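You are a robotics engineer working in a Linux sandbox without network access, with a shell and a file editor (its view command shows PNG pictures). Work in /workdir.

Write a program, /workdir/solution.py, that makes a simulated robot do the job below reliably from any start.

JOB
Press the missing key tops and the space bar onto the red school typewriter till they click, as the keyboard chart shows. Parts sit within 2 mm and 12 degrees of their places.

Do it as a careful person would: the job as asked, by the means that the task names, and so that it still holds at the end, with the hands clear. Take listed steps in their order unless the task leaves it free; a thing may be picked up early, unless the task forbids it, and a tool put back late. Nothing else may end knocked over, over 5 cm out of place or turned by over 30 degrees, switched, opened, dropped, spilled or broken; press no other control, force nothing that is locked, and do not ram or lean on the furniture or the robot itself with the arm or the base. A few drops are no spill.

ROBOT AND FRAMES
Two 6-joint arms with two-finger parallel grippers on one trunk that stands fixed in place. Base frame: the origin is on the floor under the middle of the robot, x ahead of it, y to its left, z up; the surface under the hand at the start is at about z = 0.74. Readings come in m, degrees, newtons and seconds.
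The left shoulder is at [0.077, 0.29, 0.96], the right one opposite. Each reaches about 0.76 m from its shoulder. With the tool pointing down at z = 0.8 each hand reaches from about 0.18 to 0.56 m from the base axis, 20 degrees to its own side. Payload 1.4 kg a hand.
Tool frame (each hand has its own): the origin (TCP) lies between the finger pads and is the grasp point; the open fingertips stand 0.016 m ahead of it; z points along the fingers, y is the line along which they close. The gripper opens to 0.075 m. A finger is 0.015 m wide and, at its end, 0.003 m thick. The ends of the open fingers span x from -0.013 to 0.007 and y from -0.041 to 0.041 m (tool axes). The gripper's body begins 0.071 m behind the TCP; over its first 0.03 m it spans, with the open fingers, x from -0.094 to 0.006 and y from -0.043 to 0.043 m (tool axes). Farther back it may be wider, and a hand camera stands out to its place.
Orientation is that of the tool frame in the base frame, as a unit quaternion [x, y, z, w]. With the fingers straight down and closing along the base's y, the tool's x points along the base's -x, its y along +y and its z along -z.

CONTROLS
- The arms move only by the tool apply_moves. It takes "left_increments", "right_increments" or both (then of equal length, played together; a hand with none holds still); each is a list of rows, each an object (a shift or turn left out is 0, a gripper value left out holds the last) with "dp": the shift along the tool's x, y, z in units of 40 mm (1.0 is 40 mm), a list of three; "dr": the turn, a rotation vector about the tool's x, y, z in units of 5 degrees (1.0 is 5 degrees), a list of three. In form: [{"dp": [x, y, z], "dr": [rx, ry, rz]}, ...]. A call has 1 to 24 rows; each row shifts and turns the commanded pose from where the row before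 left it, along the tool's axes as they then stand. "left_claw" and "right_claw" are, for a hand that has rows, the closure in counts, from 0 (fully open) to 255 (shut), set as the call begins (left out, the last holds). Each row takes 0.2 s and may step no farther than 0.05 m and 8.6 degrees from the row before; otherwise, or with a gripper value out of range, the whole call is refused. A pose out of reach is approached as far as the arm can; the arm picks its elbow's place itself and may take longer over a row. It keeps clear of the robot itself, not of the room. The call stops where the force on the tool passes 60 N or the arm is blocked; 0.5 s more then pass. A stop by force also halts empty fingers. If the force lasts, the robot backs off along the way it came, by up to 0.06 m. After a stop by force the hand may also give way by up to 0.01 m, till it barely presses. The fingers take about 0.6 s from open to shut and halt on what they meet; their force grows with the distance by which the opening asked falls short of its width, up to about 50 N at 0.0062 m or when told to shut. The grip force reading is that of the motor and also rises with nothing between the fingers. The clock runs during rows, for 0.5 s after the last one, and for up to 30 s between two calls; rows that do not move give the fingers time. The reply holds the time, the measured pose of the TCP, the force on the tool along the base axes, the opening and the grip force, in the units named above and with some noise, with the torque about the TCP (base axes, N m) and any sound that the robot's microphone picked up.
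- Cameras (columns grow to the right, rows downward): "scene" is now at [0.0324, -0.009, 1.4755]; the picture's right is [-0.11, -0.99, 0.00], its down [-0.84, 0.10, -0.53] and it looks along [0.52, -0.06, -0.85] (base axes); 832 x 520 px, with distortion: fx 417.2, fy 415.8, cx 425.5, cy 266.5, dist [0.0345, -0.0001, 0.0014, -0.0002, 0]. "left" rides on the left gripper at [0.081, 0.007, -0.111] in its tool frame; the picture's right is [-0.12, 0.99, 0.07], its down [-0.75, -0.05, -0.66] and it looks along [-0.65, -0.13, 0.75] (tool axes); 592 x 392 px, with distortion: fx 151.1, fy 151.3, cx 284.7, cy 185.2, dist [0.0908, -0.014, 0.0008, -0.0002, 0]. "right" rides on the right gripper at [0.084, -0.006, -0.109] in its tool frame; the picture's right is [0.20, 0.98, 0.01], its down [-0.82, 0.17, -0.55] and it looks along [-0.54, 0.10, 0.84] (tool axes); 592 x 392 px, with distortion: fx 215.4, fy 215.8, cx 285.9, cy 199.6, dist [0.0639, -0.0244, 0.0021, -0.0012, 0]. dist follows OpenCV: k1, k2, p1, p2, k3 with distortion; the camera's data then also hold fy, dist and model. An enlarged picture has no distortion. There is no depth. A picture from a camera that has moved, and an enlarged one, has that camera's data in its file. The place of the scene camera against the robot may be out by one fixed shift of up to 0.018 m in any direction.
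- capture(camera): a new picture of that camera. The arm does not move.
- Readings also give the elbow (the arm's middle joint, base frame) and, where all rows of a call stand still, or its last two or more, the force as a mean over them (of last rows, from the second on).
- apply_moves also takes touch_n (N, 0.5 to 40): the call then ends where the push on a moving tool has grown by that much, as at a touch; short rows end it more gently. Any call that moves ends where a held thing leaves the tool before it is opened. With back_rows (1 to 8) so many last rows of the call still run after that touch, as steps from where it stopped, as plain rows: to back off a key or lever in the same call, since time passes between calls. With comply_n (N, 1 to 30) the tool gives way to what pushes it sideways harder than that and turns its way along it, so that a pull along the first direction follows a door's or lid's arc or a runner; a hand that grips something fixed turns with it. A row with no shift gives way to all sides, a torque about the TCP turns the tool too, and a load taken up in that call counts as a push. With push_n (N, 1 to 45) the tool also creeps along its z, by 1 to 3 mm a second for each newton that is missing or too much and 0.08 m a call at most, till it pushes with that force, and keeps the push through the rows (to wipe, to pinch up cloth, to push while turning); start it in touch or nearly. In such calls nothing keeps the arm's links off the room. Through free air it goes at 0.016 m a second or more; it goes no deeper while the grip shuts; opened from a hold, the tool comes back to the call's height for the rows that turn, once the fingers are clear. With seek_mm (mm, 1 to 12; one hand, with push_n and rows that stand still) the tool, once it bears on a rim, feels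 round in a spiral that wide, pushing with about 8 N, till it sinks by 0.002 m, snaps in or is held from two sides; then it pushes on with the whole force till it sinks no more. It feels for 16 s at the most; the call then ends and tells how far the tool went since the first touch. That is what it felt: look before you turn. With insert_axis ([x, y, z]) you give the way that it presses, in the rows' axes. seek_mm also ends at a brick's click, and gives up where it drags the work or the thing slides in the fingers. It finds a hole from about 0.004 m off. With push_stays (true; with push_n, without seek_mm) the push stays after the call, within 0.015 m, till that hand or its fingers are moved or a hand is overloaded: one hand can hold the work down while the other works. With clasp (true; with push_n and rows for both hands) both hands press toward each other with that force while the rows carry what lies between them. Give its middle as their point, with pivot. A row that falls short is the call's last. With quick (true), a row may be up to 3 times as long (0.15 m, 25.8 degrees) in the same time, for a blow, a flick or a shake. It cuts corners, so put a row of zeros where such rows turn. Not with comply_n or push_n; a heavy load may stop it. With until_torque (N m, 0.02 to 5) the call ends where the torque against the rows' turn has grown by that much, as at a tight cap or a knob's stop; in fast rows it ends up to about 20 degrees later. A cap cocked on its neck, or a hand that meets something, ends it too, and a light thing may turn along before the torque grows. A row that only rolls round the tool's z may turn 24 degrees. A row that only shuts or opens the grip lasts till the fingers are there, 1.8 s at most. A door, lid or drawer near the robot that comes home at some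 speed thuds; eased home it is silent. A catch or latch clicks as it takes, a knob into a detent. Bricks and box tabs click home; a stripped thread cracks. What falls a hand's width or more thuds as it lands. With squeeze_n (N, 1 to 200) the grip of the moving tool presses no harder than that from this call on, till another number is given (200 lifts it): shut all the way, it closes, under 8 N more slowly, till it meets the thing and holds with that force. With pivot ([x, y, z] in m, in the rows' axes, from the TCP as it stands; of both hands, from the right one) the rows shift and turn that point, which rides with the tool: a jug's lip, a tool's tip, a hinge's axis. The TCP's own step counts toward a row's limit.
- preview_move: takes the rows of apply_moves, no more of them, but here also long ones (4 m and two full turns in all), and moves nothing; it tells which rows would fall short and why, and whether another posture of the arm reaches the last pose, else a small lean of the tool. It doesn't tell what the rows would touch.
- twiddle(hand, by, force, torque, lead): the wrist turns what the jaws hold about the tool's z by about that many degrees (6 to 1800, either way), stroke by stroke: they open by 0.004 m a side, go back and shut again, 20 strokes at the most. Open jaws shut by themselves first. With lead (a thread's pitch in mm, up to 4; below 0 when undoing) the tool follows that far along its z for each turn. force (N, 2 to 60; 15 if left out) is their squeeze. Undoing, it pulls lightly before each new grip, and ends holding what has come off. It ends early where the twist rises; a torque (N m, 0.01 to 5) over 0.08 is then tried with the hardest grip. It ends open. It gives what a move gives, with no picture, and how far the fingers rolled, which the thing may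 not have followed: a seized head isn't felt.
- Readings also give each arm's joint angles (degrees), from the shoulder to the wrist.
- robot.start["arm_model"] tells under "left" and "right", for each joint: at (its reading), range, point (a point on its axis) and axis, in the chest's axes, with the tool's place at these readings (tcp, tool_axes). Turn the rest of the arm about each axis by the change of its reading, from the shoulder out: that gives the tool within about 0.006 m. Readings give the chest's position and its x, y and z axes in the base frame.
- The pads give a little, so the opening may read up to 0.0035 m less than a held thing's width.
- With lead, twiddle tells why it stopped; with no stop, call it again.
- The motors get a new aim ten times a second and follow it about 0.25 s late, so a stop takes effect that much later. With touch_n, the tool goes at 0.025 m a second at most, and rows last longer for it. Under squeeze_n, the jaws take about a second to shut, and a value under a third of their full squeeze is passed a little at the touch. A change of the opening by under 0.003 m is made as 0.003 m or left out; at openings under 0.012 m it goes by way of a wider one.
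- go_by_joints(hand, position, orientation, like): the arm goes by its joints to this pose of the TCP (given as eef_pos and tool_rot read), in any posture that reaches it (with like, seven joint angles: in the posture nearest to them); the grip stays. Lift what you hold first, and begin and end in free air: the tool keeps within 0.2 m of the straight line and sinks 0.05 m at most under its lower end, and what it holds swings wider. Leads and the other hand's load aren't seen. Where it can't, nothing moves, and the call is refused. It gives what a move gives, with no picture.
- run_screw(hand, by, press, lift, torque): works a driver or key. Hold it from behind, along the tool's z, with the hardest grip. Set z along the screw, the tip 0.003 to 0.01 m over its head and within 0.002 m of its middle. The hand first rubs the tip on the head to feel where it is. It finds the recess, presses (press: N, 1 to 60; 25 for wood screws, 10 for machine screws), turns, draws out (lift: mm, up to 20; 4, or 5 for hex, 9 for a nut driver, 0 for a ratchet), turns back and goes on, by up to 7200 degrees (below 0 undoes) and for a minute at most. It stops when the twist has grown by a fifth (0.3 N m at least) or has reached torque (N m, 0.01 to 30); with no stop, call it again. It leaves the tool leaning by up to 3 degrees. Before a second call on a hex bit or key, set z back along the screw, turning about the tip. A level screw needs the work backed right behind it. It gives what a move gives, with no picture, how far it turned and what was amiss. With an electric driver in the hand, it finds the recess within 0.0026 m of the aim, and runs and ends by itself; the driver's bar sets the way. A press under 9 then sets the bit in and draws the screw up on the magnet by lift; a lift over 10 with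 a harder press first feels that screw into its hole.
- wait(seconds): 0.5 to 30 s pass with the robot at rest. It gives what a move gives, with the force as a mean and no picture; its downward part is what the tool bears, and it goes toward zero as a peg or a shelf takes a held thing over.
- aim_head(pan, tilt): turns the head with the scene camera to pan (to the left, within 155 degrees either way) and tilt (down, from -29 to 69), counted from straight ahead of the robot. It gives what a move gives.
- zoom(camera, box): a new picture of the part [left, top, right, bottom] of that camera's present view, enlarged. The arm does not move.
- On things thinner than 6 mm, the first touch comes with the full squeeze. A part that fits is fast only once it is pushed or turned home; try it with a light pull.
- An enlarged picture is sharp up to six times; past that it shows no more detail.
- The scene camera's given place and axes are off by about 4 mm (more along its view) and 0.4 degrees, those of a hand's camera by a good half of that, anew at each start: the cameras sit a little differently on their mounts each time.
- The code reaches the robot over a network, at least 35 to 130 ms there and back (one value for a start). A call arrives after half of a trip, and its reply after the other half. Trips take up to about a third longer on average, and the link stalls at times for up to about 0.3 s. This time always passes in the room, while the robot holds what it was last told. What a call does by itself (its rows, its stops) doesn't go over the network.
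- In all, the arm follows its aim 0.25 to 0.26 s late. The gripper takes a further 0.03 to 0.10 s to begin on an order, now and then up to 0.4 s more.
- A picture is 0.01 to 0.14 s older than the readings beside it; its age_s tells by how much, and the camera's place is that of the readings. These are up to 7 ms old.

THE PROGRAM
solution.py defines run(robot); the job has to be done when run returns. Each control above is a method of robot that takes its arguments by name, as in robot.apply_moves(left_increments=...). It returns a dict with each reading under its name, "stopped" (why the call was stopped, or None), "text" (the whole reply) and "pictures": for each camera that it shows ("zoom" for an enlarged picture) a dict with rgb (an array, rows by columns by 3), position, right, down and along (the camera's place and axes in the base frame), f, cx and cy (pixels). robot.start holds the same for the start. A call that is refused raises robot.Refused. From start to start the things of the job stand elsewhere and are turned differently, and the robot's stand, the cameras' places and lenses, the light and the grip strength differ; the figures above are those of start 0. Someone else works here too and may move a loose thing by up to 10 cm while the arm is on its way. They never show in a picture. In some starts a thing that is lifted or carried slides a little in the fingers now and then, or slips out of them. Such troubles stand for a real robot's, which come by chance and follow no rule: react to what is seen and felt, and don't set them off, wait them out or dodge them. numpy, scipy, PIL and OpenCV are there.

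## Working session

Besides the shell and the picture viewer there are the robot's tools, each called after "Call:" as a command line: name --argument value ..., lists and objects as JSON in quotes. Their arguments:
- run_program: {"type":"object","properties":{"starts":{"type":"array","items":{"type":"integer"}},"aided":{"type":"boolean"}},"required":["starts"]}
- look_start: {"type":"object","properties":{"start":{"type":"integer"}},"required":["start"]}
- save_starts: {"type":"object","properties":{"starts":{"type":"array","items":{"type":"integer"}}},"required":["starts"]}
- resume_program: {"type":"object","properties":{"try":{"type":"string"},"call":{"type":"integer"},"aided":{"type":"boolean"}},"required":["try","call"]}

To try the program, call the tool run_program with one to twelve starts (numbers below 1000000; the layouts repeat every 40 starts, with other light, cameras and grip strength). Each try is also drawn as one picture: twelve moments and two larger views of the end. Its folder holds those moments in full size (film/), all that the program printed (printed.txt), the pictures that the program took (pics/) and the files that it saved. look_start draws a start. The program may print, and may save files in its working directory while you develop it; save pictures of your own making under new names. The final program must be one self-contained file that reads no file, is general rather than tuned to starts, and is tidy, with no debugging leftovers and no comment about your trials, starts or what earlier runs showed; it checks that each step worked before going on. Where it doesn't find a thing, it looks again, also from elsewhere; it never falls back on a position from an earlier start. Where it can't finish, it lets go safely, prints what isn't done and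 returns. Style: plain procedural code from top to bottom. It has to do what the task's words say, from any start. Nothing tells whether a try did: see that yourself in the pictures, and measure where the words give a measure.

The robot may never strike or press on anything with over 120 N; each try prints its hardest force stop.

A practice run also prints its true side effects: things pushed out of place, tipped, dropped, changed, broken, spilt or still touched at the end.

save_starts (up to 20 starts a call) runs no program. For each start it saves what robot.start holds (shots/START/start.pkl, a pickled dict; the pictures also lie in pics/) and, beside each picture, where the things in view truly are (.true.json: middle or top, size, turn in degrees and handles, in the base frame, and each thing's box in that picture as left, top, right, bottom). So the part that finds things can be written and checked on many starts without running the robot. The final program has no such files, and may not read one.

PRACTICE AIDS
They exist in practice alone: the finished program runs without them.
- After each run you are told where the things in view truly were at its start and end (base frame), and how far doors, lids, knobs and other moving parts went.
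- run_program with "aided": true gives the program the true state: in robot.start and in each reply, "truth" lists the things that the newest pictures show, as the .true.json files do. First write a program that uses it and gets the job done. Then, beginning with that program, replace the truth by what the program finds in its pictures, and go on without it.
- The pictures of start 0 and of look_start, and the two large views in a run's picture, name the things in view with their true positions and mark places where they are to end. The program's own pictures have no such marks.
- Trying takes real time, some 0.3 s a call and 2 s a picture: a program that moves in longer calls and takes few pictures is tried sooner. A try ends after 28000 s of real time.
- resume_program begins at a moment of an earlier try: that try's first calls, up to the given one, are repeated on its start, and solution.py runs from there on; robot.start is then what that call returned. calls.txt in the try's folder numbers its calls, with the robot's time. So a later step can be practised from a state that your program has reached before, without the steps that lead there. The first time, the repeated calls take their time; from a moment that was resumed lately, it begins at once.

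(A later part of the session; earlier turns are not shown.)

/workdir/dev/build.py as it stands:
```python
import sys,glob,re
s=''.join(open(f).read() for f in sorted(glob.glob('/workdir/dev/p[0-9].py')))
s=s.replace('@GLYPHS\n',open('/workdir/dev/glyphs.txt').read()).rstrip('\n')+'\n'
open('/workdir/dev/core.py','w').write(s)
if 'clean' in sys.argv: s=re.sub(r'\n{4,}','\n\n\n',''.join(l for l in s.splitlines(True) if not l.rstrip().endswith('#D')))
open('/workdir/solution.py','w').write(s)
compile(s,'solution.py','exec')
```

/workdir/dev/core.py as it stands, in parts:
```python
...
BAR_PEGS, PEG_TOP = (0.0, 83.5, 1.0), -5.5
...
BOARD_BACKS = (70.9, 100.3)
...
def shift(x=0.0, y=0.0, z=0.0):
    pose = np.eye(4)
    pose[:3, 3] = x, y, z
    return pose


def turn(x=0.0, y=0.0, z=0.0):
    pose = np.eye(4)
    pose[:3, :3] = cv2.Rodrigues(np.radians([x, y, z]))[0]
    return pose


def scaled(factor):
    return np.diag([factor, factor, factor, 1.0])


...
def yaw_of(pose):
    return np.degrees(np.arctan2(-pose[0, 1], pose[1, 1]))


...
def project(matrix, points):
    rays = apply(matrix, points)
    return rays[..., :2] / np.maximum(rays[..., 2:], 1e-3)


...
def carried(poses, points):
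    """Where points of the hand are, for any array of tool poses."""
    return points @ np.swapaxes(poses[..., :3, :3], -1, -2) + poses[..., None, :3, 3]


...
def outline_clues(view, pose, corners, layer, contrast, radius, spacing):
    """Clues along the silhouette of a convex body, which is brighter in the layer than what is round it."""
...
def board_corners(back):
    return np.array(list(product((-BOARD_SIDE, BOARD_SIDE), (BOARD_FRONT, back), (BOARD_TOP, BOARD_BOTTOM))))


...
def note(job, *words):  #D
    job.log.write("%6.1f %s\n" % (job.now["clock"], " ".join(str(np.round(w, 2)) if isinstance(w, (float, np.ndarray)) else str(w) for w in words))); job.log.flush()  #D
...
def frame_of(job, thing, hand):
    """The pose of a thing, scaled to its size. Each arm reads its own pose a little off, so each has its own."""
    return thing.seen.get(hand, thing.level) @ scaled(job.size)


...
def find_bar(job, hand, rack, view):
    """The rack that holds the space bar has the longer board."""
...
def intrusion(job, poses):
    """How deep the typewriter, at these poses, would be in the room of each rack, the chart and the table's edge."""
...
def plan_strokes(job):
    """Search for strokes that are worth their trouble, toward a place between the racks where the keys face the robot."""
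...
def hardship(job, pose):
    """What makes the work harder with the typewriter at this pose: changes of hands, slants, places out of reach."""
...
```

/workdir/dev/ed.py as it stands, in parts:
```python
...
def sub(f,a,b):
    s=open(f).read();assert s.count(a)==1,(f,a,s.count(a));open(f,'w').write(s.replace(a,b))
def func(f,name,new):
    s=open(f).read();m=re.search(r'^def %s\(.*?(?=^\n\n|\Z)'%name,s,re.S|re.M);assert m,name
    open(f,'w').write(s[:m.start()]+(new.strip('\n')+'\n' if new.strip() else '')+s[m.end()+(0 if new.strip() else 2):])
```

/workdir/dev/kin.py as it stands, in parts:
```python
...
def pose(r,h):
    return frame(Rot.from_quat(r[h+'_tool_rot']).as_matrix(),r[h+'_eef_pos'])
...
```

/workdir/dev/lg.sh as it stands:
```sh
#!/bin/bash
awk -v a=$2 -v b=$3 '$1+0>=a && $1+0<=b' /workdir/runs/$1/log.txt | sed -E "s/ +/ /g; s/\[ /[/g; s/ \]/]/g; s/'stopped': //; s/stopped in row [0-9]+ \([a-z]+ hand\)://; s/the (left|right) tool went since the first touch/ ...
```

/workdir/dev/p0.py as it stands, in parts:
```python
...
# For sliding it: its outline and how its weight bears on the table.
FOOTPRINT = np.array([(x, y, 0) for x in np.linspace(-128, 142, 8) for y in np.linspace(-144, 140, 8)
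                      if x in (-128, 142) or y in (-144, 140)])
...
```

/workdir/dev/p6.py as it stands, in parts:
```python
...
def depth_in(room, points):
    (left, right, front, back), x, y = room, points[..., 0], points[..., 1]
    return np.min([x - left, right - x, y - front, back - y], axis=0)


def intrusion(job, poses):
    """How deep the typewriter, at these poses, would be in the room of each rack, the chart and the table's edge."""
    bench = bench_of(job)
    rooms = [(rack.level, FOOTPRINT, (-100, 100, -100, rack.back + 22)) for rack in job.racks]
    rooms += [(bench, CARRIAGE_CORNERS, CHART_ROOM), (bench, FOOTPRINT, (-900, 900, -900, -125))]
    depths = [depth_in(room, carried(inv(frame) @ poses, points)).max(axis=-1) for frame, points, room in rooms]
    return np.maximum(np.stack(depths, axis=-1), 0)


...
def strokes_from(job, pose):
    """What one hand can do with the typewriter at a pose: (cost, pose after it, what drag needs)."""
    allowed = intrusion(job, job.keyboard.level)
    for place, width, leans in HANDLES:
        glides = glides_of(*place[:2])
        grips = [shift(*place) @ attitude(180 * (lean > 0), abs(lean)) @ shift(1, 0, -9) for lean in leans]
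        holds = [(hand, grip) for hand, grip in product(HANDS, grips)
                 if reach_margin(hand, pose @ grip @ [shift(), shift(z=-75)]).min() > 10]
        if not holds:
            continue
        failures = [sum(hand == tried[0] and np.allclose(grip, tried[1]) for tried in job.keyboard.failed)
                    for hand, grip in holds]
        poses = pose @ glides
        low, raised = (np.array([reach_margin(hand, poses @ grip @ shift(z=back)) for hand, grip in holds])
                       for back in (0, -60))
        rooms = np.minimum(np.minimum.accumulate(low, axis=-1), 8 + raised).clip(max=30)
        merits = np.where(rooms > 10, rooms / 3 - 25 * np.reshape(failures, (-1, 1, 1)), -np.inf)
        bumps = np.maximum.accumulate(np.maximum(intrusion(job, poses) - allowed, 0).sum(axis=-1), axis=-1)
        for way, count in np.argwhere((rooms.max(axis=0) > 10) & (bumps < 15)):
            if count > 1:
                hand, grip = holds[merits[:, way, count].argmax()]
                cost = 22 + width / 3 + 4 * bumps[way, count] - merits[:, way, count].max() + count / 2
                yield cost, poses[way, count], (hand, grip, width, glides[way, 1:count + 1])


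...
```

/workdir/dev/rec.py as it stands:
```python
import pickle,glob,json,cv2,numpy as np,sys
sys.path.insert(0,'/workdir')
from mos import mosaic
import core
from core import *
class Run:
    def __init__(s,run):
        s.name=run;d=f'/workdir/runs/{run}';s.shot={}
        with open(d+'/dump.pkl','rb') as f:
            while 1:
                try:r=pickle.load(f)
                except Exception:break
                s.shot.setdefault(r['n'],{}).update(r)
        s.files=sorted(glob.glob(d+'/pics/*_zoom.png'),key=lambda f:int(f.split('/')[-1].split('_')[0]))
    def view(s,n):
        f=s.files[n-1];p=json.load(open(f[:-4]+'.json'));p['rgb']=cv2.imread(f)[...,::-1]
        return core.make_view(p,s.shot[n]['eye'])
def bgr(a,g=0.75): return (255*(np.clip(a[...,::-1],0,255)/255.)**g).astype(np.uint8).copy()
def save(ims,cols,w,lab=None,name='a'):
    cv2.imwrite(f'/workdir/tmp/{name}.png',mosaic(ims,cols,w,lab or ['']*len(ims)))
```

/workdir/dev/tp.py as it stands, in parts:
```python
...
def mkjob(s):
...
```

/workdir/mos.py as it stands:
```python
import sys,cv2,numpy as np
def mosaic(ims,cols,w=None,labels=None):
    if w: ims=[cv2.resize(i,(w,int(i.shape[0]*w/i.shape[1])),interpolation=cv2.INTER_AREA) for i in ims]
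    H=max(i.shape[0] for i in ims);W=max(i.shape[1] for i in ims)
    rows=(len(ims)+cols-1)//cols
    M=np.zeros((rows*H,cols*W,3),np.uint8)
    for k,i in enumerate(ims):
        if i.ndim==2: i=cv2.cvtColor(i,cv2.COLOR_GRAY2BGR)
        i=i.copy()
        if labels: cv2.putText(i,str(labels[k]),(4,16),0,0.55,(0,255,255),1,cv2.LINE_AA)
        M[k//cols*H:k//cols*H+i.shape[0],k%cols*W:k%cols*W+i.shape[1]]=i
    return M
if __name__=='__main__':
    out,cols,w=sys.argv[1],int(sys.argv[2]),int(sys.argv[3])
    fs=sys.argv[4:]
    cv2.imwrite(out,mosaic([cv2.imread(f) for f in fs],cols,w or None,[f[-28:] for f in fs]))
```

```bash
cd /workdir && cat dev/p1.py; du -sh runs; df -h . | tail -1
```

```text
# ---------------------------------------------------------------- measuring in pictures

def chroma(rgb):
    rgb = np.float32(rgb)
    return rgb @ np.float32([[1, 0.5], [-1, 0.5], [0, -1]]) / (rgb.sum(axis=-1, keepdims=True) + 30)


def colour_of(name):
    return next((colour for legends, colour in COLOURS.items() if name in legends), IVORY)


def make_view(picture, eye):
    """Prepare a picture taken from the camera pose eye. White glare does not show in its colour layer."""
    rgb = picture["rgb"].astype(np.float32)
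    red, green, blue = cv2.split(rgb)
    lens = np.array([[picture["f"], 0, picture["cx"]], [0, picture["f"], picture["cy"]], [0, 0, 1]])
    colour = cv2.max(cv2.max(red, green), blue) - 0.9 * cv2.min(cv2.min(red, green), blue)
    return SimpleNamespace(eye=eye[:3, 3], matrix=lens @ inv(eye)[:3], focal=picture["f"], rgb=rgb,
                           grey=green, colour=colour, warmth=(red - blue) / (red + blue + 10))


def inside(view, pixels):
    rows, columns = view.grey.shape
    return ((pixels > 0) & (pixels < [columns - 1, rows - 1])).all(axis=-1)


def rectify(layer, matrix, columns, rows, step):
    """Resample the plane z = 0 of a frame, so many steps to either side of its origin."""
    grid = np.array([[step, 0, -columns * step], [0, step, -rows * step], [0, 0, 1]])
    return cv2.warpPerspective(layer, matrix[:, [0, 1, 3]] @ grid, (2 * columns + 1, 2 * rows + 1),
                               flags=cv2.INTER_LINEAR | cv2.WARP_INVERSE_MAP, borderMode=cv2.BORDER_REPLICATE)


@lru_cache(maxsize=None)
def template(letters, field, step, size=1.0):
    """Draw letters, given as (glyph, x), dark on a light field."""
    fine = 7
    shape = 2 * np.round(np.array(field) / step).astype(int) + 1
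    sheet = np.full(shape[::-1] * fine, 255, np.uint8)
    for glyph, x in letters:
        rings = [np.array([corner.split(",") for corner in ring.split()], float) for ring in GLYPHS[glyph].split("|")]
        rings = [(ring * size / 10 + [x, 0]) * fine / step + (shape * fine - 1) / 2 for ring in rings]
        cv2.fillPoly(sheet, [np.round(ring).astype(np.int32) for ring in rings], 0)
    sheet = cv2.resize(sheet.astype(np.float32), None, fx=1 / fine, fy=1 / fine, interpolation=cv2.INTER_AREA)
    return cv2.GaussianBlur(sheet, (0, 0), 0.6)


def match_glyph(view, pose, glyph, radius):
    """Seek a glyph near its expected pose. Returns the correlation and its offset in its own plane."""
    step = 0.5 if radius > 5 else 0.25
    field = GLYPH_FIELDS.get(glyph, (4.6, 4.6))
    matrix, spare = view.matrix @ pose, int(radius / step)
    best = 0.0, np.zeros(3)
    if matrix[2, 3] < 20:
        return best
    around = project(matrix, np.dstack([*np.mgrid[-4:5, -4:5][::-1] * step, np.zeros((9, 9))]))
    blur = np.exp(-((around - around[4, 4]) ** 2).sum(axis=2) / 1.3)
    wanted = cv2.filter2D(template(((glyph, 0),), field, step), -1, blur / blur.sum(), borderType=cv2.BORDER_REPLICATE)
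    for layer in (view.grey, view.colour):
        patch = rectify(layer, matrix, wanted.shape[1] // 2 + spare, wanted.shape[0] // 2 + spare, step)
        scores = cv2.matchTemplate(patch - patch.mean(), wanted, cv2.TM_CCOEFF_NORMED)
        _, score, _, (x, y) = cv2.minMaxLoc(scores)
        if score > best[0] + 0.03 and 0 < x < 2 * spare and 0 < y < 2 * spare:
            fractions = [(a - c) / min(2 * (a - 2 * b + c), -1e-9)
                         for a, b, c in (scores[y, x - 1:x + 2], scores[y - 1:y + 2, x])]
            offset = np.append((np.array([x, y]) + fractions - spare) * step, 0)
            corners = offset + [(u * field[0], v * field[1], 0) for u, v in product((-1, 1), repeat=2)]
            if inside(view, project(matrix, corners)).all():
                best = score, offset
    return best


def glyph_clues(view, pose, marks, radius):
    """A clue is a point of a model, the pixel where it shows, and the directions in which that counts."""
    clues = []
    for glyph, place in marks:
        score, offset = match_glyph(view, pose @ place, glyph, radius)
        if score > 0.72:
            clues.append((place[:3, 3], project(view.matrix @ pose @ place, offset), np.eye(2)))
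    return clues


def outline_clues(view, pose, corners, layer, contrast, radius, spacing):
    """Clues along the silhouette of a convex body, which is brighter in the layer than what is round it."""
    matrix = view.matrix @ pose
    pixels = project(matrix, corners)
    hull = cv2.convexHull(pixels.astype(np.float32), returnPoints=False).ravel()
    smooth = cv2.GaussianBlur(layer, (0, 0), 1.2)
    clues = []
    for a, b in zip(hull, np.roll(hull, -1)):
        count = int(round(norm(corners[b] - corners[a]) / spacing))
        if count == 0 or min(apply(matrix, corners[[a, b]])[:, 2]) < 5:
            continue
        along = unit(pixels[b] - pixels[a])
        outward = np.array([along[1], -along[0]])
        for share in (np.arange(count) + 0.5) / count:
            point = corners[a] + share * (corners[b] - corners[a])
            span = int(min(radius * view.focal / apply(matrix, point)[2], 60)) + 3
            line = project(matrix, point) + np.outer(np.arange(-span, span + 1), outward)
            line = line[inside(view, line)]
            if len(line) < span + 4:
                continue
            band = (line + np.outer([-2, 0, 2], along)[:, None]).astype(np.float32)
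            profile = cv2.remap(smooth, band, None, cv2.INTER_LINEAR, borderMode=cv2.BORDER_REPLICATE).mean(axis=0)
            fall = profile[:-4] - profile[4:]
            k = int(fall.argmax())
            if fall[k] > contrast and 0 < k < len(fall) - 1:
                fraction = (fall[k - 1] - fall[k + 1]) / min(2 * (fall[k - 1] - 2 * fall[k] + fall[k + 1]), -1e-9)
                clues.append((point, line[k + 2] + fraction * outward, 0.5 * np.outer(outward, outward)))
    return clues


def fit_pose(view, pose, clues, centre, tolerances, leeway=(30, 30, 30, 6, 6, 6)):
    """Fit a pose to clues, of which some are false.

    Returns the pose, which clues agree with it, and how uncertain the model's point centre remains.
    """
    if not clues:
        return pose, np.zeros(0, bool), np.inf
    points, pixels, senses = (np.array(column) for column in zip(*clues))
    prior = np.diag((0.3 / np.array(leeway)) ** 2)
    total = np.zeros(6)
    for tolerance in np.repeat(tolerances, 3):
        matrix = view.matrix @ pose
        shown = project(matrix, points)
        errors = (senses @ (shown - pixels)[..., None])[..., 0]
        slopes = senses @ (matrix[:2, :3] - shown[..., None] * matrix[2, :3]) / apply(matrix, points)[:, 2:, None]
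        slopes = np.concatenate([slopes, np.radians(np.cross((points - centre)[:, None], slopes))], axis=2)
        weights = 1 / (1 + (norm(errors, axis=1) / tolerance) ** 2) ** 2
        normal = np.einsum("n,nij,nik->jk", weights, slopes, slopes) + prior * tolerance ** 2
        change = -np.linalg.solve(normal, np.einsum("n,nij,ni->j", weights, slopes, errors)
                                  + prior @ total * tolerance ** 2)
        total += change
        pose = pose @ shift(*(centre + change[:3])) @ turn(*change[3:]) @ shift(*-centre)
    return pose, weights > 0.25, 0.15 * np.sqrt(np.trace(inv(normal)[:3, :3]))


def board_corners(back):
    return np.array(list(product((-BOARD_SIDE, BOARD_SIDE), (BOARD_FRONT, back), (BOARD_TOP, BOARD_BOTTOM))))


def locate(view, pose, marks, centre, radii, back=None, back_hidden=False):
    """Refine the pose of the keyboard, or of a rack whose board ends at back. None if it isn't there."""
    expected = apply(pose, centre)
    for radius in radii:
        clues = glyph_clues(view, pose, marks, radius)
        glyphs = len(clues)
        if back:
            edges = outline_clues(view, pose, board_corners(back), view.warmth, 0.1, radius, 7)
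            clues += [clue for clue in edges
                      if (clue[0][2] > BOARD_TOP - 1 or radii is WIDE) and (clue[0][1] < 60 or not back_hidden)]
        pose, agree, doubt = fit_pose(view, pose, clues, centre, np.geomspace(1.5 * radius, max(0.7, radius / 8), 4))
    locate.info = (int(agree[:glyphs].sum()), glyphs, int(agree[glyphs:].sum()), len(agree) - glyphs, round(float(doubt), 2))  #D
    letters, edges = agree[:glyphs].sum(), agree[glyphs:].sum()
    surprise = norm(apply(pose, centre) - expected)
    enough = letters + edges / 5 >= (5 if surprise < 6 else 7) and (letters >= 3 or surprise < min(radii[0], 25))
    return pose if enough and agree.mean() > 0.55 and doubt < 1.5 and pose[2, 2] > 0.95 * norm(pose[:3, 2]) else None


def spot(view, layer, wanted, plane, step, extent):
    """Search a level plane for a pattern that is turned any way. Returns the best correlation and its pose."""
    count = int(extent / step)
    layer = cv2.GaussianBlur(layer, (0, 0), 0.4 * step * view.focal / norm(plane[:3, 3] - view.eye))
    found = []
    for yaw in np.arange(0, 360, 250 / wanted.shape[1]):
        patch = rectify(layer, view.matrix @ plane @ turn(z=yaw), count, count, step)
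        patch[::2, ::2] += layer.std() / 4
        _, score, _, corner = cv2.minMaxLoc(cv2.matchTemplate(patch, wanted, cv2.TM_CCOEFF_NORMED))
        x, y = (np.array(corner) + np.array(wanted.shape[1::-1]) // 2 - count) * step
        found.append((score, plane @ turn(z=yaw) @ shift(x, y)))
    return max(found, key=lambda item: item[0])


def spot_keyboard(view, aim, size):
    """A first guess of the keyboard's pose, from the colours of its two full rows and the housing behind them."""
    middle, step = np.array([-4, -53, 58]), 3
    sheet = np.full((17, 61, 3), RED)
    for legends, x, pitch, y, _ in FITTED_ROWS[:2]:
        for i, name in enumerate(legends[:10]):
            column, row = np.round(([x + pitch * i, y] - middle[:2]) / step).astype(int) + [30, 8]
            sheet[max(row - 3, 0):row + 4, max(column - 3, 0):] = colour_of(name)
    score, pose = spot(view, chroma(view.rgb), chroma(sheet), shift(*aim[:2], 800) @ scaled(size), step, 270)
    spot.score = score  #D
    return pose @ shift(*-middle) if score > 0.62 else None


def spot_rack(view, aim, size):
    """A first guess of a rack's pose, from its label."""
    wanted = template(tuple(LABEL), (31, 4.5), 1.0, LABEL_SIZE)
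    score, pose = spot(view, view.grey, wanted, shift(*aim[:2], 752) @ scaled(size), 1.0, 170)
    spot.score = score  #D
    return pose @ shift(0, -LABEL_Y, -LABEL_Z) if score > 0.58 else None


def spot_screw(view, face):
    """Seek a bright screw head amid black, in the plane of a knob's face. Returns the correlation and its offset."""
    wanted, spare = template((("knob", 0),), (11, 11), 1.0), 55
    patch = rectify(view.rgb.max(axis=2), view.matrix @ face, spare + 11, spare + 11, 1.0)
    surround = cv2.matchTemplate(patch, (255 - wanted) / (255 - wanted).sum(), cv2.TM_CCORR)
    scores = cv2.matchTemplate(patch, wanted, cv2.TM_CCOEFF_NORMED) * (surround < 1.3 * surround.min() + 3)
    _, score, _, (x, y) = cv2.minMaxLoc(scores)
    spot_screw.info = surround[y, x], surround.min(), np.median(surround)  #D
    return score, np.array([x - spare, y - spare, 0.0])


def places_in(rows):
    return [(name, shift(x + pitch * i, y, z)) for names, x, pitch, y, z in rows for i, name in enumerate(names)]


def label_marks():
    return [(glyph, shift(x, LABEL_Y, LABEL_Z) @ scaled(LABEL_SIZE)) for glyph, x in LABEL]


27G	runs
/dev/vda        252G   29G   53G  35% /
```

```bash
cd /workdir && cat dev/sh.py; ls runs/047_start97/pics | head -5; cat runs/047_start97/pics/$(ls runs/047_start97/pics | grep json | sed -n 5p); cat dev/tp.py
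```

```text
# usage: sh.py cols width RUN n n RUN n ...
import sys,cv2,numpy as np,glob
sys.path.insert(0,'/workdir/dev')
from rec import Run
cols,w=int(sys.argv[1]),int(sys.argv[2]);ims=[]
for a in sys.argv[3:]:
    if '_' in a: R=Run(a);continue
    ns=range(int(a.split('-')[0]),int(a.split('-')[-1])+1)
    for n in ns:
        im=np.ascontiguousarray(R.view(n).rgb.astype(np.uint8)[...,::-1]);im=cv2.resize(im,(w,int(w*392/592)),interpolation=cv2.INTER_AREA)
        cv2.putText(im,'%s #%d'%(R.name[-7:],n),(3,14),0,.5,(0,255,255));ims.append(im)
while len(ims)%cols: ims.append(ims[0]*0)
cv2.imwrite('/workdir/tmp/a.png',np.vstack([np.hstack(ims[i:i+cols]) for i in range(0,len(ims),cols)]))
000_left.json
000_left.png
000_right.json
000_right.png
000_scene.json
{"position": [0.2363, 0.2869, 1.0929], "right": [0.239, 0.9708, -0.021], "down": [0.7608, -0.1738, 0.6253], "along": [0.6034, -0.1655, -0.7801], "f": 706.1, "cx": 192.7, "cy": 201.3, "age_s": 0.029}import sys,time
from reach import layout
from core import *
def mkjob(s):
    sc,W,R=layout(s) if s!=17 else (0.97,shift(.369,.444,.74)@turn(z=34)@shift(-.005),dict(left=shift(.039,.497,.76)@turn(z=-52),right=shift(.455,.08,.76)@turn(z=-37)))
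    parts=[SimpleNamespace(name=name, size=PART_SIZES.get(name, KEY_SIZE), seat=shift(x + pitch * i, y, z),on=None, place=None, clicked=False,failed=[]) for names, x, pitch, y, z in MISSING_ROWS for i, name in enumerate(names)]
    [setattr(p,"rank",i) for i,p in enumerate(parts)];job=SimpleNamespace(parts=parts,size=sc,keyboard=new_keyboard(),racks=[],working=None);W[:3,3]*=1000;job.keyboard.level=W
    for h,names in (('right','B X SHIFT C J F M A H'),('left','S N K L SHIFT G V D Z')):
        r=new_rack();r.level=R[h].copy();r.level[:3,3]*=1000;job.racks.append(r)
        for n,peg in zip(names.split(),PEGS):
            p=next(p for p in parts if p.name==n and p.on is None);p.on,p.place=r,shift(*peg)
    job.racks[0].back=BOARD_BACKS[1];parts[0].on,parts[0].place=job.racks[0],shift(*BAR_PEGS)
    return job
if __name__=='__main__':
  for s in map(int,sys.argv[1:]):
    job=mkjob(s);t=time.time();P=job.keyboard.level;out=[];a0=hardship(job,P)
    for done in range(10):
        st = plan_strokes(job)
        if not st: break
        h,g,_,gl=st[0];hd=g;I=intrusion(job,P@gl).max(0);P=P@gl[-1];job.keyboard.level=P
        out.append('| %s%d,%d q%d l%d n%d/%d>(%d,%d,%d) i%d'%(h[0],hd[0,3],hd[1,3],round(yaw_of(g)-90),round(np.degrees(np.arcsin(-g[2,0]))),len(gl),len(st),*P[:2,3],yaw_of(P)+90,I.max()))
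    pl=plan_pull(job,7)
    if a0>5:print(s,round(a0),*out,'=>',round(hardship(job,P)),' '.join(p.name[:2] for p in job.parts for c in [direct_carry(job,p,(p.on,p.place))] if c.room<12),'pull',None if pl is None else round(norm(pl)),'%.0fs'%(time.time()-t))
```

```bash
cd /workdir/dev && cat rec.py && cat > e33.py <<'EOF'
import glob,re,sys
from rec import Run
from core import *
body = np.array(list(product(range(-58, 59, 4), np.linspace(-8, 8, 9), (0, -10))))
yaws=sorted(range(-45,46),key=abs)
out=[]
for d in sorted(glob.glob('/workdir/runs/04[2-7]_start*')):
    t=open(d+'/log.txt').read()
    m=[m for m in re.finditer(r'overlook \w+ #(\d+).*\n.*bar (\d+)',t) if int(m[2])>=4]
    if not m: continue
    R=Run(d.split('/')[-1]); n=int(m[0][1]); v=R.view(n); pose=R.d[n]['pose']
    s=[cv2.remap(v.warmth,np.float32([project(v.matrix@pose@shift(*BAR_PEGS)@turn(z=y),body)]),None,cv2.INTER_LINEAR).std() for y in yaws]
    out.append('%s:%d'%(d.split('start')[1],yaws[int(np.argmin(s))]))
print(*out)
EOF
python3 e33.py
```

```text
import pickle,glob,json,cv2,numpy as np,sys
sys.path.insert(0,'/workdir')
from mos import mosaic
import core
from core import *
class Run:
    def __init__(s,run):
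        s.name=run;d=f'/workdir/runs/{run}';s.shot={}
        with open(d+'/dump.pkl','rb') as f:
            while 1:
                try:r=pickle.load(f)
                except Exception:break
                s.shot.setdefault(r['n'],{}).update(r)
        s.files=sorted(glob.glob(d+'/pics/*_zoom.png'),key=lambda f:int(f.split('/')[-1].split('_')[0]))
    def view(s,n):
        f=s.files[n-1];p=json.load(open(f[:-4]+'.json'));p['rgb']=cv2.imread(f)[...,::-1]
        return core.make_view(p,s.shot[n]['eye'])
def bgr(a,g=0.75): return (255*(np.clip(a[...,::-1],0,255)/255.)**g).astype(np.uint8).copy()
def save(ims,cols,w,lab=None,name='a'):
    cv2.imwrite(f'/workdir/tmp/{name}.png',mosaic(ims,cols,w,lab or ['']*len(ims)))Traceback (most recent call last):
  File "/workdir/dev/e33.py", line 11, in <module>
    R=Run(d.split('/')[-1]); n=int(m[0][1]); v=R.view(n); pose=R.d[n]['pose']
                                                               ^^^
AttributeError: 'Run' object has no attribute 'd'
```

```bash
cd /workdir/dev && sed -i 's/R.d\[n\]/R.shot[n]/' e33.py && python3 e33.py
```

```text
Traceback (most recent call last):
  File "/workdir/dev/e33.py", line 8, in <module>
    t=open(d+'/log.txt').read()
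      ~~~~^^^^^^^^^^^^^^
FileNotFoundError: [Errno 2] No such file or directory: '/workdir/runs/044_start57/log.txt'
```

```bash
cd /workdir/dev && sed -i "s#04\[2-7\]_start\*'))#04[2-7]_start*/log.txt'))#; s#    t=open(d+'/log.txt')#    d=d[:-8];t=open(d+'/log.txt')#" e33.py && python3 e33.py
```

```text
123:0 135:0 138:0 140:0 144:-1 145:-1 146:-1 149:-1 150:-1 151:0 157:-1 73:0 0:-1 1:-1 151:0 2:0 4:-1 5:0 55:-1 6:0 144:0 181:0 184:0 188:-1 32:0 35:-1 36:-1 38:-1 39:0 57:-14 0:0 137:-14 151:0 177:-14 2:0 57:-13 97:-13 137:-14 177:-14 200:-1 201:-1 202:0 203:0 204:-3 208:0 219:-2 233:0 244:-1 97:-13
```

```bash
cd /workdir/dev && cat ed.py && python3 - <<'EOF'
from ed import *
func('p3.py','find_bar','''def find_bar(job, hand, rack, view):
    """The rack that holds the space bar has the longer board. The bar lies where its outline is all of one colour."""
    pose = frame_of(job, rack, hand)
    edges = outline_clues(view, pose, board_corners(BOARD_BACKS[1]), view.warmth, 0.1, 1.5, 4)
    note(job, "  bar", sum(78 < clue[0][1] for clue in edges))  #D
    if sum(clue[0][1] > 78 for clue in edges) < 4:
        return
    body = np.stack(np.meshgrid(range(-58, 59, 4), range(-8, 9, 2), (0, -10)), axis=-1).reshape(1, -1, 3)
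    outlines = {yaw: project(view.matrix @ pose @ shift(*BAR_PEGS) @ turn(z=yaw), body) for yaw in range(-45, 46)}
    yaw = min(outlines, key=lambda yaw: cv2.remap(view.warmth, np.float32(outlines[yaw]), None, cv2.INTER_LINEAR).std())
    note(job, "  bar yaw", yaw)  #D
    rack.back = BOARD_BACKS[1]
    job.parts[0].on, job.parts[0].place = rack, shift(*BAR_PEGS) @ turn(z=yaw * (abs(yaw) > 5))
''')
EOF
cat > tq.py <<'EOF'
import sys,time,core
from tp import mkjob
from core import *
FINE=np.array([(x,y,0) for x in np.linspace(-124,140,60) for y in np.linspace(-144,141,60) if x in(-124,140) or y in(-144,141)])
def gap(job,P):
    g=[]
    for r in job.racks:
        p=carried(inv(r.level@scaled(job.size))@P@scaled(job.size),FINE);x,y=p[...,0],p[...,1]
        dx=abs(x)-79;dy=np.maximum(-77-y,y-r.back)
        g.append(np.where((dx>0)&(dy>0),np.hypot(dx,dy),np.maximum(dx,dy)).min())
    return min(g)
for a in sys.argv[1:]:
    s,seed=map(int,(a+':0').split(':')[:2]);rng=np.random.default_rng(seed)
    job=mkjob(s);t=time.time();P=job.keyboard.level;out=[];a0=hardship(job,P);g0=gap(job,P)
    for done in range(16):
        st=plan_strokes(job)
        if not st: break
        h,g,_,gl=st[0]
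        if seed and rng.random()<.3: gl=gl[:rng.integers(1,len(gl)+1)]
        G=gap(job,P@gl);P=P@gl[-1]
        if seed: P=P@shift(*rng.normal(0,5,2))@turn(z=rng.normal(0,2))
        job.keyboard.level=P
        out.append('%s%s%d/%d:%d'%(h[0],'LFR'[int(round(g[0,3]/150))+1],len(gl),len(st),G))
    print(a,round(a0),'gap',round(g0),*out,'=> (%d,%d,%d)'%(*P[:2,3],yaw_of(P)+90),round(hardship(job,P)),'%.0fs'%(time.time()-t),flush=True)
EOF
python3 build.py; (python3 tq.py 19 33 3 14 > ../tmp/q1.txt &  python3 tq.py 16 27 37 17 8 24 28 > ../tmp/q2.txt; wait); cat ../tmp/q[12].txt
```

```text
import re
def sub(f,a,b):
    s=open(f).read();assert s.count(a)==1,(f,a,s.count(a));open(f,'w').write(s.replace(a,b))
def func(f,name,new):
    s=open(f).read();m=re.search(r'^def %s\(.*?(?=^\n\n|\Z)'%name,s,re.S|re.M);assert m,name
    open(f,'w').write(s[:m.start()]+(new.strip('\n')+'\n' if new.strip() else '')+s[m.end()+(0 if new.strip() else 2):])
19 13820 gap 89 rL10/7:26 lL8/6:32 lL6/5:50 lF10/4:37 rF9/3:33 lL8/2:39 lF5/1:39 => (511,-70,-2) 14 69s
33 13231 gap 75 lR9/5:47 lF3/4:30 lR9/3:41 lF8/2:43 rF10/1:35 => (477,-22,-19) 19 37s
3 3908 gap 86 lF8/3:64 rR8/2:55 lF8/1:53 => (452,30,0) 0 11s
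14 158 gap 22 lF2/4:40 rR10/3:26 rR5/2:35 rF7/1:25 => (504,41,-11) 8 26s
16 9903 gap 54 lF10/3:32 rR6/2:34 lF8/1:29 => (545,17,5) 17 22s
27 9232 gap 36 lF5/3:28 rR10/2:36 rF7/1:36 => (544,-59,-6) 11 18s
37 9217 gap 62 lF6/2:28 lF10/1:35 => (550,-59,-27) 6 7s
17 2843 gap 51 lF6/1:29 => (293,475,102) 18 5s
8 1375 gap 53 rF5/1:46 => (569,-62,-15) 11 5s
24 2808 gap 33 lF6/1:37 => (583,78,12) 24 11s
28 91 gap 93 lF4/1:71 => (566,-54,-1) 16 5s
```

```bash
cd /workdir && dev/lg.sh 047_start219 137 231 150 | grep -v -E "LOST|knob #"; cd dev; cat > e34.py <<'EOF'
import sys;sys.argv=sys.argv[:1]
from tq import *
job=mkjob(19);print([(r.level[:2,3],yaw_of(r.level)) for r in job.racks],job.size)
job.racks[1].level=shift(425,195,775)@turn(z=-105)
P=job.keyboard.level=shift(632,-52.7,735)@turn(z=62.1)
st=plan_strokes(job);h,g,_,gl=st[0];print(h,g[:3,3],[( (P@x)[:2,3].round().tolist(),round(yaw_of(P@x)),round(gap(job,P@x))) for x in gl],intrusion(job,P@gl).max(0))
job=mkjob(19)
for x,y,a in((634,-59,64),(584,4,32),(548,-72,12)): print(gap(job,shift(x,y)@turn(z=a)@shift(-5)))
EOF
python3 e34.py; sed -n 1,25p reach.py
```

```text
 137.7 overlook right #113 (24, 24, 0, 0, 0.26) [-5.4, -4.0, 7.2]
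 137.7 slid [631.98 -52.69 735.16] 62.14 #113 (24, 24, 0, 0, 0.26) [-5.4, -4.0, 7.2] ([0.634, -0.059, 0.818], 64.0)
 137.7 STROKES [631.98 -52.69 735.16] 62.14 [('right', 8, -33), ('right', 9, -28), ('left', 10, -41), ('right', 10, -31), ('left', 4, -17)] 205.3 39.3
 146.1 overlook right #114 (24, 24, 0, 0, 0.27) [0.2, -0.2, 0.3]
 155.3 knob off [-8.69 -3.21 -1.58] 3.68 3.38 0.46
 163.6 at handle [-153.58 87.5 104.9] 65.0 [5.57 0.87 -1.9] [-10.7, -9.3, 3.5] #123 (0, 0, 0, 0, inf) None
 166.8 hold #125 33.3 [-6.3, -7.1, 2.5]
 168.0 haul 8 [0. 0.1 0.1] [0.05 -0.03 0.09] 33.3 [-4.2, -8.6, 3.1] -0.1
 169.1 haul 8 [-8.36 12.23 5.71] [3.03 1.13 -2.54] 33.9 [5.3, -14.9, -2.8] -1.0
 170.0 haul 8 [-15.75 21.87 9.55] [6.06 2.25 -5.09] 33.9 [3.6, -19.5, -2.9] -0.8
 171.0 haul 8 [-21.85 29.61 15.28] [8.96 3.52 -7.28] 33.9 [-0.6, -23.4, -2.3] -0.7
 171.9 haul 7 [-25.91 34.55 21.97] [11.81 4.49 -7.92] 34.2 [4.0, -18.8, -7.8] 0.2
 173.1 haul 6 [-29.23 40.22 28.34] [14.51 4.74 -6.26] 34.5 [6.4, -18.7, -8.3] 1.4
 174.2 haul 5 [-26.28 45.43 34.46] [16.54 5.39 -2.17] 34.5 [4.3, -20.4, -8.9] 2.9
 175.4 haul 4 [-21.84 53.93 41.54] [17.92 7.29 1.26] 34.5 [-2.6, -30.6, -1.7] 2.4
 176.5 haul 3 [-12.89 50.54 48.27] [15.96 8.79 2.52] 33.3 [-1.0, -20.9, -10.6] 9.8
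 177.7 haul 2 [-0.39 48.68 50.88] [13.39 10.17 2.76] 33.3 [-11.7, -22.8, -5.5] 11.7
 178.8 haul 1 [12.97 45.49 55.68] [10.31 12.04 2.19] 33.0 [-13.0, -23.5, -4.4] 15.7
 180.0 haul 0 [24.81 40.21 60.78] [7.57 13.92 1.01] 33.0 [-25.3, -25.0, -2.0] 16.1
 183.5 eased 33.0 [-10.9, -11.5, 8.5] [0.44, -0.05, -0.12]
 190.4 overlook right #126 (24, 24, 0, 0, 0.27) [-9.3, -0.6, 11.4]
 190.4 slid [586.03 7.94 737.94] 30.15 #126 (24, 24, 0, 0, 0.27) [-9.3, -0.6, 11.4] ([0.584, 0.004, 0.82], 32.0)
 190.4 STROKES [586.03 7.94 737.94] 30.15 [('right', 8, -25), ('left', 10, -42), ('right', 9, -37)] 126.91 45.4
 196.6 overlook right #127 (23, 23, 0, 0, 0.28) [1.2, 1.9, 2.7]
 206.5 at handle [1.45 -139.5 29.25] 40.0 [-1.2 0.15 0.59] [-3.7, -1.4, 0.9] #133 (0, 0, 0, 0, inf) None
 209.7 hold #135 9.9 [-4.2, 0.2, 1.2]
 211.1 haul 8 [0.3 -0.3 -0.4] [-0.03 0.17 -0.34] 9.9 [-1.5, 1.5, 2.8] 0.4
 212.2 haul 7 [-4.75 -5.2 4.73] [-0.02 -1.59 -1.14] 9.9 [13.8, 9.8, -11.4] -2.5
 213.4 haul 7 [-4.59 -16.28 4.64] [-1.67 -2.66 -1.17] 10.5 [9.0, 13.1, -11.3] 0.5
 214.3 haul 6 [0.07 -22.93 4.67] [-3.47 -2.12 -0.6] 10.5 [1.5, 14.5, -13.0] 0.3
 215.5 haul 5 [5.23 -34.11 6.2] [-6.39 -1.57 0.77] 10.8 [5.9, 18.2, -10.2] -0.1
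 216.7 haul 4 [15.04 -46.7 10.87] [-9.95 -0.02 2.27] 11.1 [5.6, 23.0, -13.8] -1.7
 217.8 haul 3 [25.74 -62.05 17.06] [-13.96 2.64 3.99] 11.4 [-1.3, 26.9, -15.6] -1.4
 218.9 haul 2 [36.63 -76.19 25.55] [-18.24 5.66 5.63] 11.7 [1.7, 30.8, -17.0] -1.2
 220.1 haul 1 [43.84 -86.66 35.6] [-21.54 8.02 6.28] 11.4 [1.2, 32.8, -19.3] -0.9
 223.8 eased 11.1 [-2.7, 7.8, -8.1] [-0.63, -0.53, -0.29]
 230.4 overlook right #136 (23, 23, 0, 0, 0.28) [-10.6, 12.9, -6.3]
 230.4 slid [549.63 -70.35 739.29] 9.94 #136 (23, 23, 0, 0, 0.28) [-10.6, 12.9, -6.3] ([0.548, -0.072, 0.818], 12.0)
 230.4 STROKES [549.63 -70.35 739.29] 9.94 [('right', 4, 8), ('left', 10, -42), ('right', 4, -17), ('right', 9, -28), ('left', 5, -21)] 154.04 55.35
[(array([ 339.  , -378.29]), np.float64(-91.0)), (array([432.99, 193.5 ]), np.float64(-102.0))] 0.9857142857142857
right [-153.58   87.5   104.9 ] [([627.0, -47.0], 58, 72), ([623.0, -40.0], 54, 67), ([619.0, -33.0], 50, 61), ([616.0, -26.0], 45, 54), ([614.0, -19.0], 41, 46), ([611.0, -12.0], 37, 36), ([610.0, -4.0], 33, 25), ([609.0, 3.0], 29, 13)] [0.   1.98 0.   0.  ]
66.6748354918669
-1.0580938134802267
45.720138968993105
from exp import *
import json,glob
def cik(h,T):
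    s=1 if h=='right' else -1
    x,z=T[:3,0],T[:3,2]
    w=T[:3,3]-0.166*z-0.045*x-[0.06,-0.3*s,0.96]
    phi=np.arctan2(w[1],w[0]);er=np.array([np.cos(phi),np.sin(phi),0]);en=np.array([-er[1],er[0],0])
    d=unit(z-en*(z@en));j4=w-0.074*d
    r,hz=j4@er-0.02,j4[2];D=np.hypot(r,hz);L1,L2=0.264,0.2523
    bend=np.arccos(np.clip((D*D-L1*L1-L2*L2)/(2*L1*L2),-1,1))
    q2=np.arctan2(r,hz)-np.arctan2(L2*np.sin(bend),L1+L2*np.cos(bend));q3=bend+np.radians(13.77)
    q4=np.arctan2(d@er,d[2])%(2*np.pi)-q2-q3
    q5=np.pi/2-s*np.arcsin(z@en)
    a=np.cross(en,d);q6=np.arctan2(np.cross(a,x)@z,a@x)*s
    q=np.degrees([s*phi,q2,q3,q4,q5,q6])
    return q,min((0.5163-D)*1000,(88-abs(q[3]))*2,(118-abs(q[5]))*2,(88-abs(q[4]-90))*2)
def layout(s):
    T={}
    for f in glob.glob(f'/workdir/shots/{s}/pics/*.true.json'):
        for t in json.load(open(f))['things']: T[t['name']]=t
    t=T['red school typewriter'];sc=t['size'][0]/0.35;z=t['foot_top_z'][0]
    W=frame(Rz(t['yaw']),[*t['centre'][:2],z]);R={}
    for h in RK:
        c=[(T[f'letter {n.lower()} key top'],v) for n,v in RK[h].items() if f'letter {n.lower()} key top' in T]
        if c:
```

```bash
cd /workdir/dev && python3 - <<'EOF'
from ed import *
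sub('p0.py','''for x in np.linspace(-128, 142, 8) for y in np.linspace(-144, 140, 8)''','''for x in np.linspace(-128, 142, 14) for y in np.linspace(-144, 140, 14)''')
sub('p6.py','''    depths = [depth_in(room, carried(inv(frame) @ poses, points)).max(axis=-1) for frame, points, room in rooms]
    return np.maximum(np.stack(depths, axis=-1), 0)
''','''    return np.stack([depth_in(room, carried(inv(frame) @ poses, points)).max(axis=-1)
                     for frame, points, room in rooms], axis=-1)
''')
sub('p6.py','''    """What one hand can do with the typewriter at a pose: (cost, pose after it, what drag needs)."""
    allowed = intrusion(job, job.keyboard.level)
''','''    """What one hand can do with the typewriter at a pose: (cost, pose after it, what drag needs).

    The longer a stroke, the farther it may stray, and the more room it has to leave to the racks.
    """
    allowed = np.maximum(intrusion(job, job.keyboard.level), 0) - np.outer(range(11), (1.5, 1.5, 0, 0))
''')
EOF
python3 build.py; (python3 tq.py 19 33 3 14 19:1 19:2 33:1 14:1 > ../tmp/q1.txt &  python3 tq.py 16 27 37 17 8 24 28 20 21 23 29 30 16:1 27:1 27:2 17:1 24:1 37:1 3:1 > ../tmp/q2.txt; wait); cat ../tmp/q[12].txt
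```

```text
19 13820 gap 89 rL9/7:56 lL10/6:39 lL6/5:54 lF10/4:39 lL8/3:55 rF6/2:85 lF7/1:46 => (492,-64,3) 15 79s
33 13231 gap 75 lR8/6:56 lF3/4:34 lR10/3:41 lF10/2:49 rF5/1:41 => (469,-27,-24) 19 38s
3 3908 gap 86 lF8/3:64 rR8/2:55 lF8/1:53 => (452,30,0) 0 12s
14 158 gap 22 lF4/4:29 rR9/3:33 rR5/5:37 lF3/2:52 rF8/1:25 => (468,55,-13) 10 59s
19:1 13820 gap 89 rL9/7:56 lL10/6:45 lL9/5:58 lF7/5:36 lF3/4:46 rF3/3:42 rF7/3:44 lL8/2:46 lF7/1:40 => (466,-68,-6) 13 93s
19:2 13820 gap 89 rL1/7:88 rL9/8:67 lL10/7:46 lL9/5:64 lL2/6:47 lF5/5:44 lF8/5:36 rF3/3:41 rF5/3:41 lL8/2:53 lF5/1:51 => (488,-66,0) 13 129s
33:1 13231 gap 75 lR8/6:56 lF3/4:32 lR10/3:41 lF10/2:69 rF3/1:79 lF2/1:53 lF4/1:43 => (472,-52,-19) 20 45s
14:1 158 gap 22 lF4/4:29 lR9/3:33 rR7/2:28 lF2/2:41 lF3/1:23 lF2/1:45 lF3/1:28 => (469,56,-15) 14 60s
16 9903 gap 54 lF9/3:38 rR6/2:36 lF7/1:42 => (557,2,0) 18 23s
27 9232 gap 36 lF3/3:43 rR9/2:39 rF8/1:43 => (584,-51,-9) 13 20s
37 9217 gap 62 lF7/3:51 rR7/2:51 rF5/1:41 => (542,-61,-15) 1 12s
17 2843 gap 51 lF5/1:39 => (311,445,103) 6 2s
8 1375 gap 53 rF5/1:46 => (569,-62,-15) 11 4s
24 2808 gap 33 lF6/1:37 => (583,78,12) 24 9s
28 91 gap 93 lF4/1:71 => (566,-54,-1) 16 5s
20 119 gap 72 rF4/1:62 => (583,-75,-9) 19 6s
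21 82 gap 54 lF4/2:44 lF4/1:44 => (585,-14,0) 18 12s
23 138 gap 50 rF5/1:43 => (567,-86,-4) 25 10s
29 104 gap 34 rF5/1:34 => (554,-75,-6) 16 7s
30 390 gap 85 lF3/1:73 => (584,95,17) 27 12s
16:1 9903 gap 54 lF9/3:38 rR7/2:37 lF8/1:33 => (556,19,5) 17 23s
27:1 9232 gap 36 lF3/3:43 rR5/3:52 lF5/2:55 rF6/1:36 => (551,-46,-12) 12 32s
27:2 9232 gap 36 lF1/3:43 lF4/3:41 rR8/2:47 rF7/1:35 => (579,-48,-4) 12 30s
17:1 2843 gap 51 lF5/1:39 => (315,447,100) 5 2s
24:1 2808 gap 33 lF6/1:37 => (586,74,10) 24 10s
37:1 9217 gap 62 lF7/3:51 rR7/2:43 rF6/1:42 => (503,-49,-16) 2 12s
3:1 3908 gap 86 lF8/3:64 rR8/2:48 lF8/1:49 => (444,25,0) 0 12s
```

```bash
cd /workdir && grep -H -E "knob off|at handle \[ *-153" runs/0{3[5-9],4}*/log.txt | grep -B1 "at handle" | grep -v "^--" | sed -E 's#runs/##; s#/log.txt:##; s/ +/ /g; s/#.*//; s/at handle \[[^]]*\]//' | paste - - | awk '{$2="";print}' | sed -E 's/0[0-9]+_start[0-9]+ [0-9.]+ (6|7)/| \1/' | cut -c1-150 | head -40
```

```text
036_start19  knob off [-10.83 -5.83 -9.65] | 65.0 [ 4.06 -0.12 -0.68] [-3.0, -7.6, -0.1]
036_start19  knob off [-5.86 -5.75 1.06] | 65.0 [ 1.52 -0.5 -0.61] [0.2, -7.0, 0.7]
036_start19  knob off [-24.03 1.52 2.98] | 65.0 [ 3.72 0.89 -0.33] [-5.9, -4.3, -0.2]
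036_start19  knob off [-6.46 2.77 0.52] | 65.0 [-10.84 6.38 -80.68] [-0.5, 2.5, 1.9]
036_start19  knob off [0. 0. 0.] | 65.0 [ -4.8 5.35 -79.57] [-0.4, 1.7, 2.4]
036_start19  knob off [-6.59 3.21 0.54] | 65.0 [-10.12 4.33 -82.73] [-0.8, 0.6, 2.1]
036_start19  knob off [0. 0. 0.] | 65.0 [ 2.04 -2.28 0.13] [-6.1, 0.6, 2.4]
036_start19  knob off [0. 0. 0.] | 70.0 [ 0.22 -0.48 0.65] [-5.9, 5.4, 0.3]
036_start19  knob off [-16.91 6.87 0.59] | 65.0 [ 3.34 -1.13 0.29] [-4.9, 7.2, 0.8]
036_start59  knob off [-9.27 -6.35 -8.78] | 65.0 [ 3.06 -1.45 -15.7 ] [-16.1, -16.5, 10.3]
036_start59  knob off [ -9.6 -4.7 -10. ] | 65.0 [10.89 -0.18 -0.8 ] [-10.1, -17.4, 2.2]
036_start59  knob off [-8.62 -3.96 -5.32] | 65.0 [ 9.11 0.55 -2.15] [-12.2, -17.2, 2.6]
036_start59  knob off [-9.71 -1.25 -8.23] | 65.0 [10.36 1.5 -1.96] [-9.2, -14.9, 1.0]
036_start59  knob off [-5.92 1.12 0.6 ] | 65.0 [-12.66 -2.56 -79.88] [0.7, 0.4, 0.2]
036_start59  knob off [-7.75 3.33 1.14] | 65.0 [-16.17 -1.4 -80.91] [-0.1, -0.2, 0.8]
036_start59  knob off [-7.58 2.84 0.65] | 65.0 [-15.49 -2.4 -82.63] [0.6, 1.1, 0.2]
036_start59  knob off [-7.79 3.66 0.47] | 65.0 [-14.8 -0.01 -82.86] [-0.3, -0.1, 0.2]
036_start59  knob off [-7.28 2.11 0.63] | 65.0 [-11.59 -3.43 -80.35] [-0.1, 1.4, -0.3]
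036_start59  knob off [-7.58 2.44 0.63] | 65.0 [-14.7 -1.86 -83.17] [-0.5, 0.3, -0.1]
036_start59  knob off [-7.9 1.46 0.69] | 65.0 [-11.82 -1.34 -81.14] [-0.1, 0.9, 0.3]
036_start59  knob off [-8.09 2.05 0.66] | 65.0 [-15.55 -1.53 -82.6 ] [-0.7, 1.0, -0.1]
036_start99  knob off [-8.88 -8.18 -7.84] | 65.0 [ 1.48 0.33 -17.08] [-18.2, -18.7, 12.7]
036_start99  knob off [-7.9 -4.6 -5.17] | 65.0 [ 3.51 -1.2 -10.01] [-30.3, -32.4, 21.1]
036_start99  knob off [-8.43 -6.31 -7.74] | 65.0 [ 2.68 -0.44 -14.86] [-17.9, -16.7, 12.8]
036_start99  knob off [-8.74 -5.09 -5.46] | 65.0 [10.25 0.28 -1.28] [-12.0, -19.0, 4.8]
036_start99  knob off [-9.46 -4.22 -9.45] | 65.0 [ 1.24 -0.05 -16.97] [-18.1, -18.6, 12.8]
036_start99  knob off [-11.78 -2.97 -6.44] | 65.0 [ 3.32 -0.82 -15.12] [-15.4, -17.8, 13.7]
036_start99  knob off [-13.09 -2.83 -4.43] | 65.0 [ 9.68 4.05 -2.88] [-20.3, -16.1, 6.9]
036_start99  knob off [-12.5 -3.7 -7.27] | 65.0 [ 3.16 -1.4 -15.17] [-17.5, -15.7, 11.3]
036_start99  knob off [-14.04 -3.15 -7.39] | 65.0 [11.68 1.75 -3.46] [-22.8, -20.2, 8.9]
037_start114  knob off [5.65 9.14 1.38] | 70.0 [ 4.3 0.8 -4.52] [-22.3, 3.4, 3.2]
037_start59  knob off [-8.76 -6.43 -7.72] | 65.0 [ 9.91 -0.58 -1.71] [-8.1, -16.4, 1.5]
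037_start59  knob off [-8.54 -3.87 -7.37] | 65.0 [ 9.4 0.47 -1.78] [-13.8, -18.8, 3.9]
037_start59  knob off [-3.88 0.71 0.87] | 65.0 [ 4.32 -0.31 -7.04] [-22.0, 2.6, 11.3]
037_start59  knob off [-9.28 4.11 0.55] | 65.0 [12. -0.7 -2.38] [-18.6, 18.1, 2.8]
039_start139  knob off [-4.95 -8.09 -8.52] 2.19 1.9 0.64 | 65.0 [11.9 -1.31 -1.5 ] [-7.5, -17.4, 1.3]
039_start139  knob off [-7.92 -6.7 -5.26] 3.16 3.01 0.52 | 65.0 [ 9.19 2.02 -2.03] [-15.3, -18.1, 5.9]
039_start139  knob off [ 0.94 -4.24 6.21] 1.27 1.01 0.75 | 65.0 [ 2.67 2.1 -4.87] [-26.3, 1.8, 9.5]
039_start139  knob off [-9.24 -2.74 1.7 ] 1.79 2.02 0.5 | 65.0 [ 6.79 0.46 -3.03] [-12.1, 23.4, 6.2]
047_start219  knob off [-6.03 -4.54 -2.05] 2.99 3.05 0.34 | 65.0 [ 8.09 0.07 -2.12] [-11.4, -13.7, 2.3]
```

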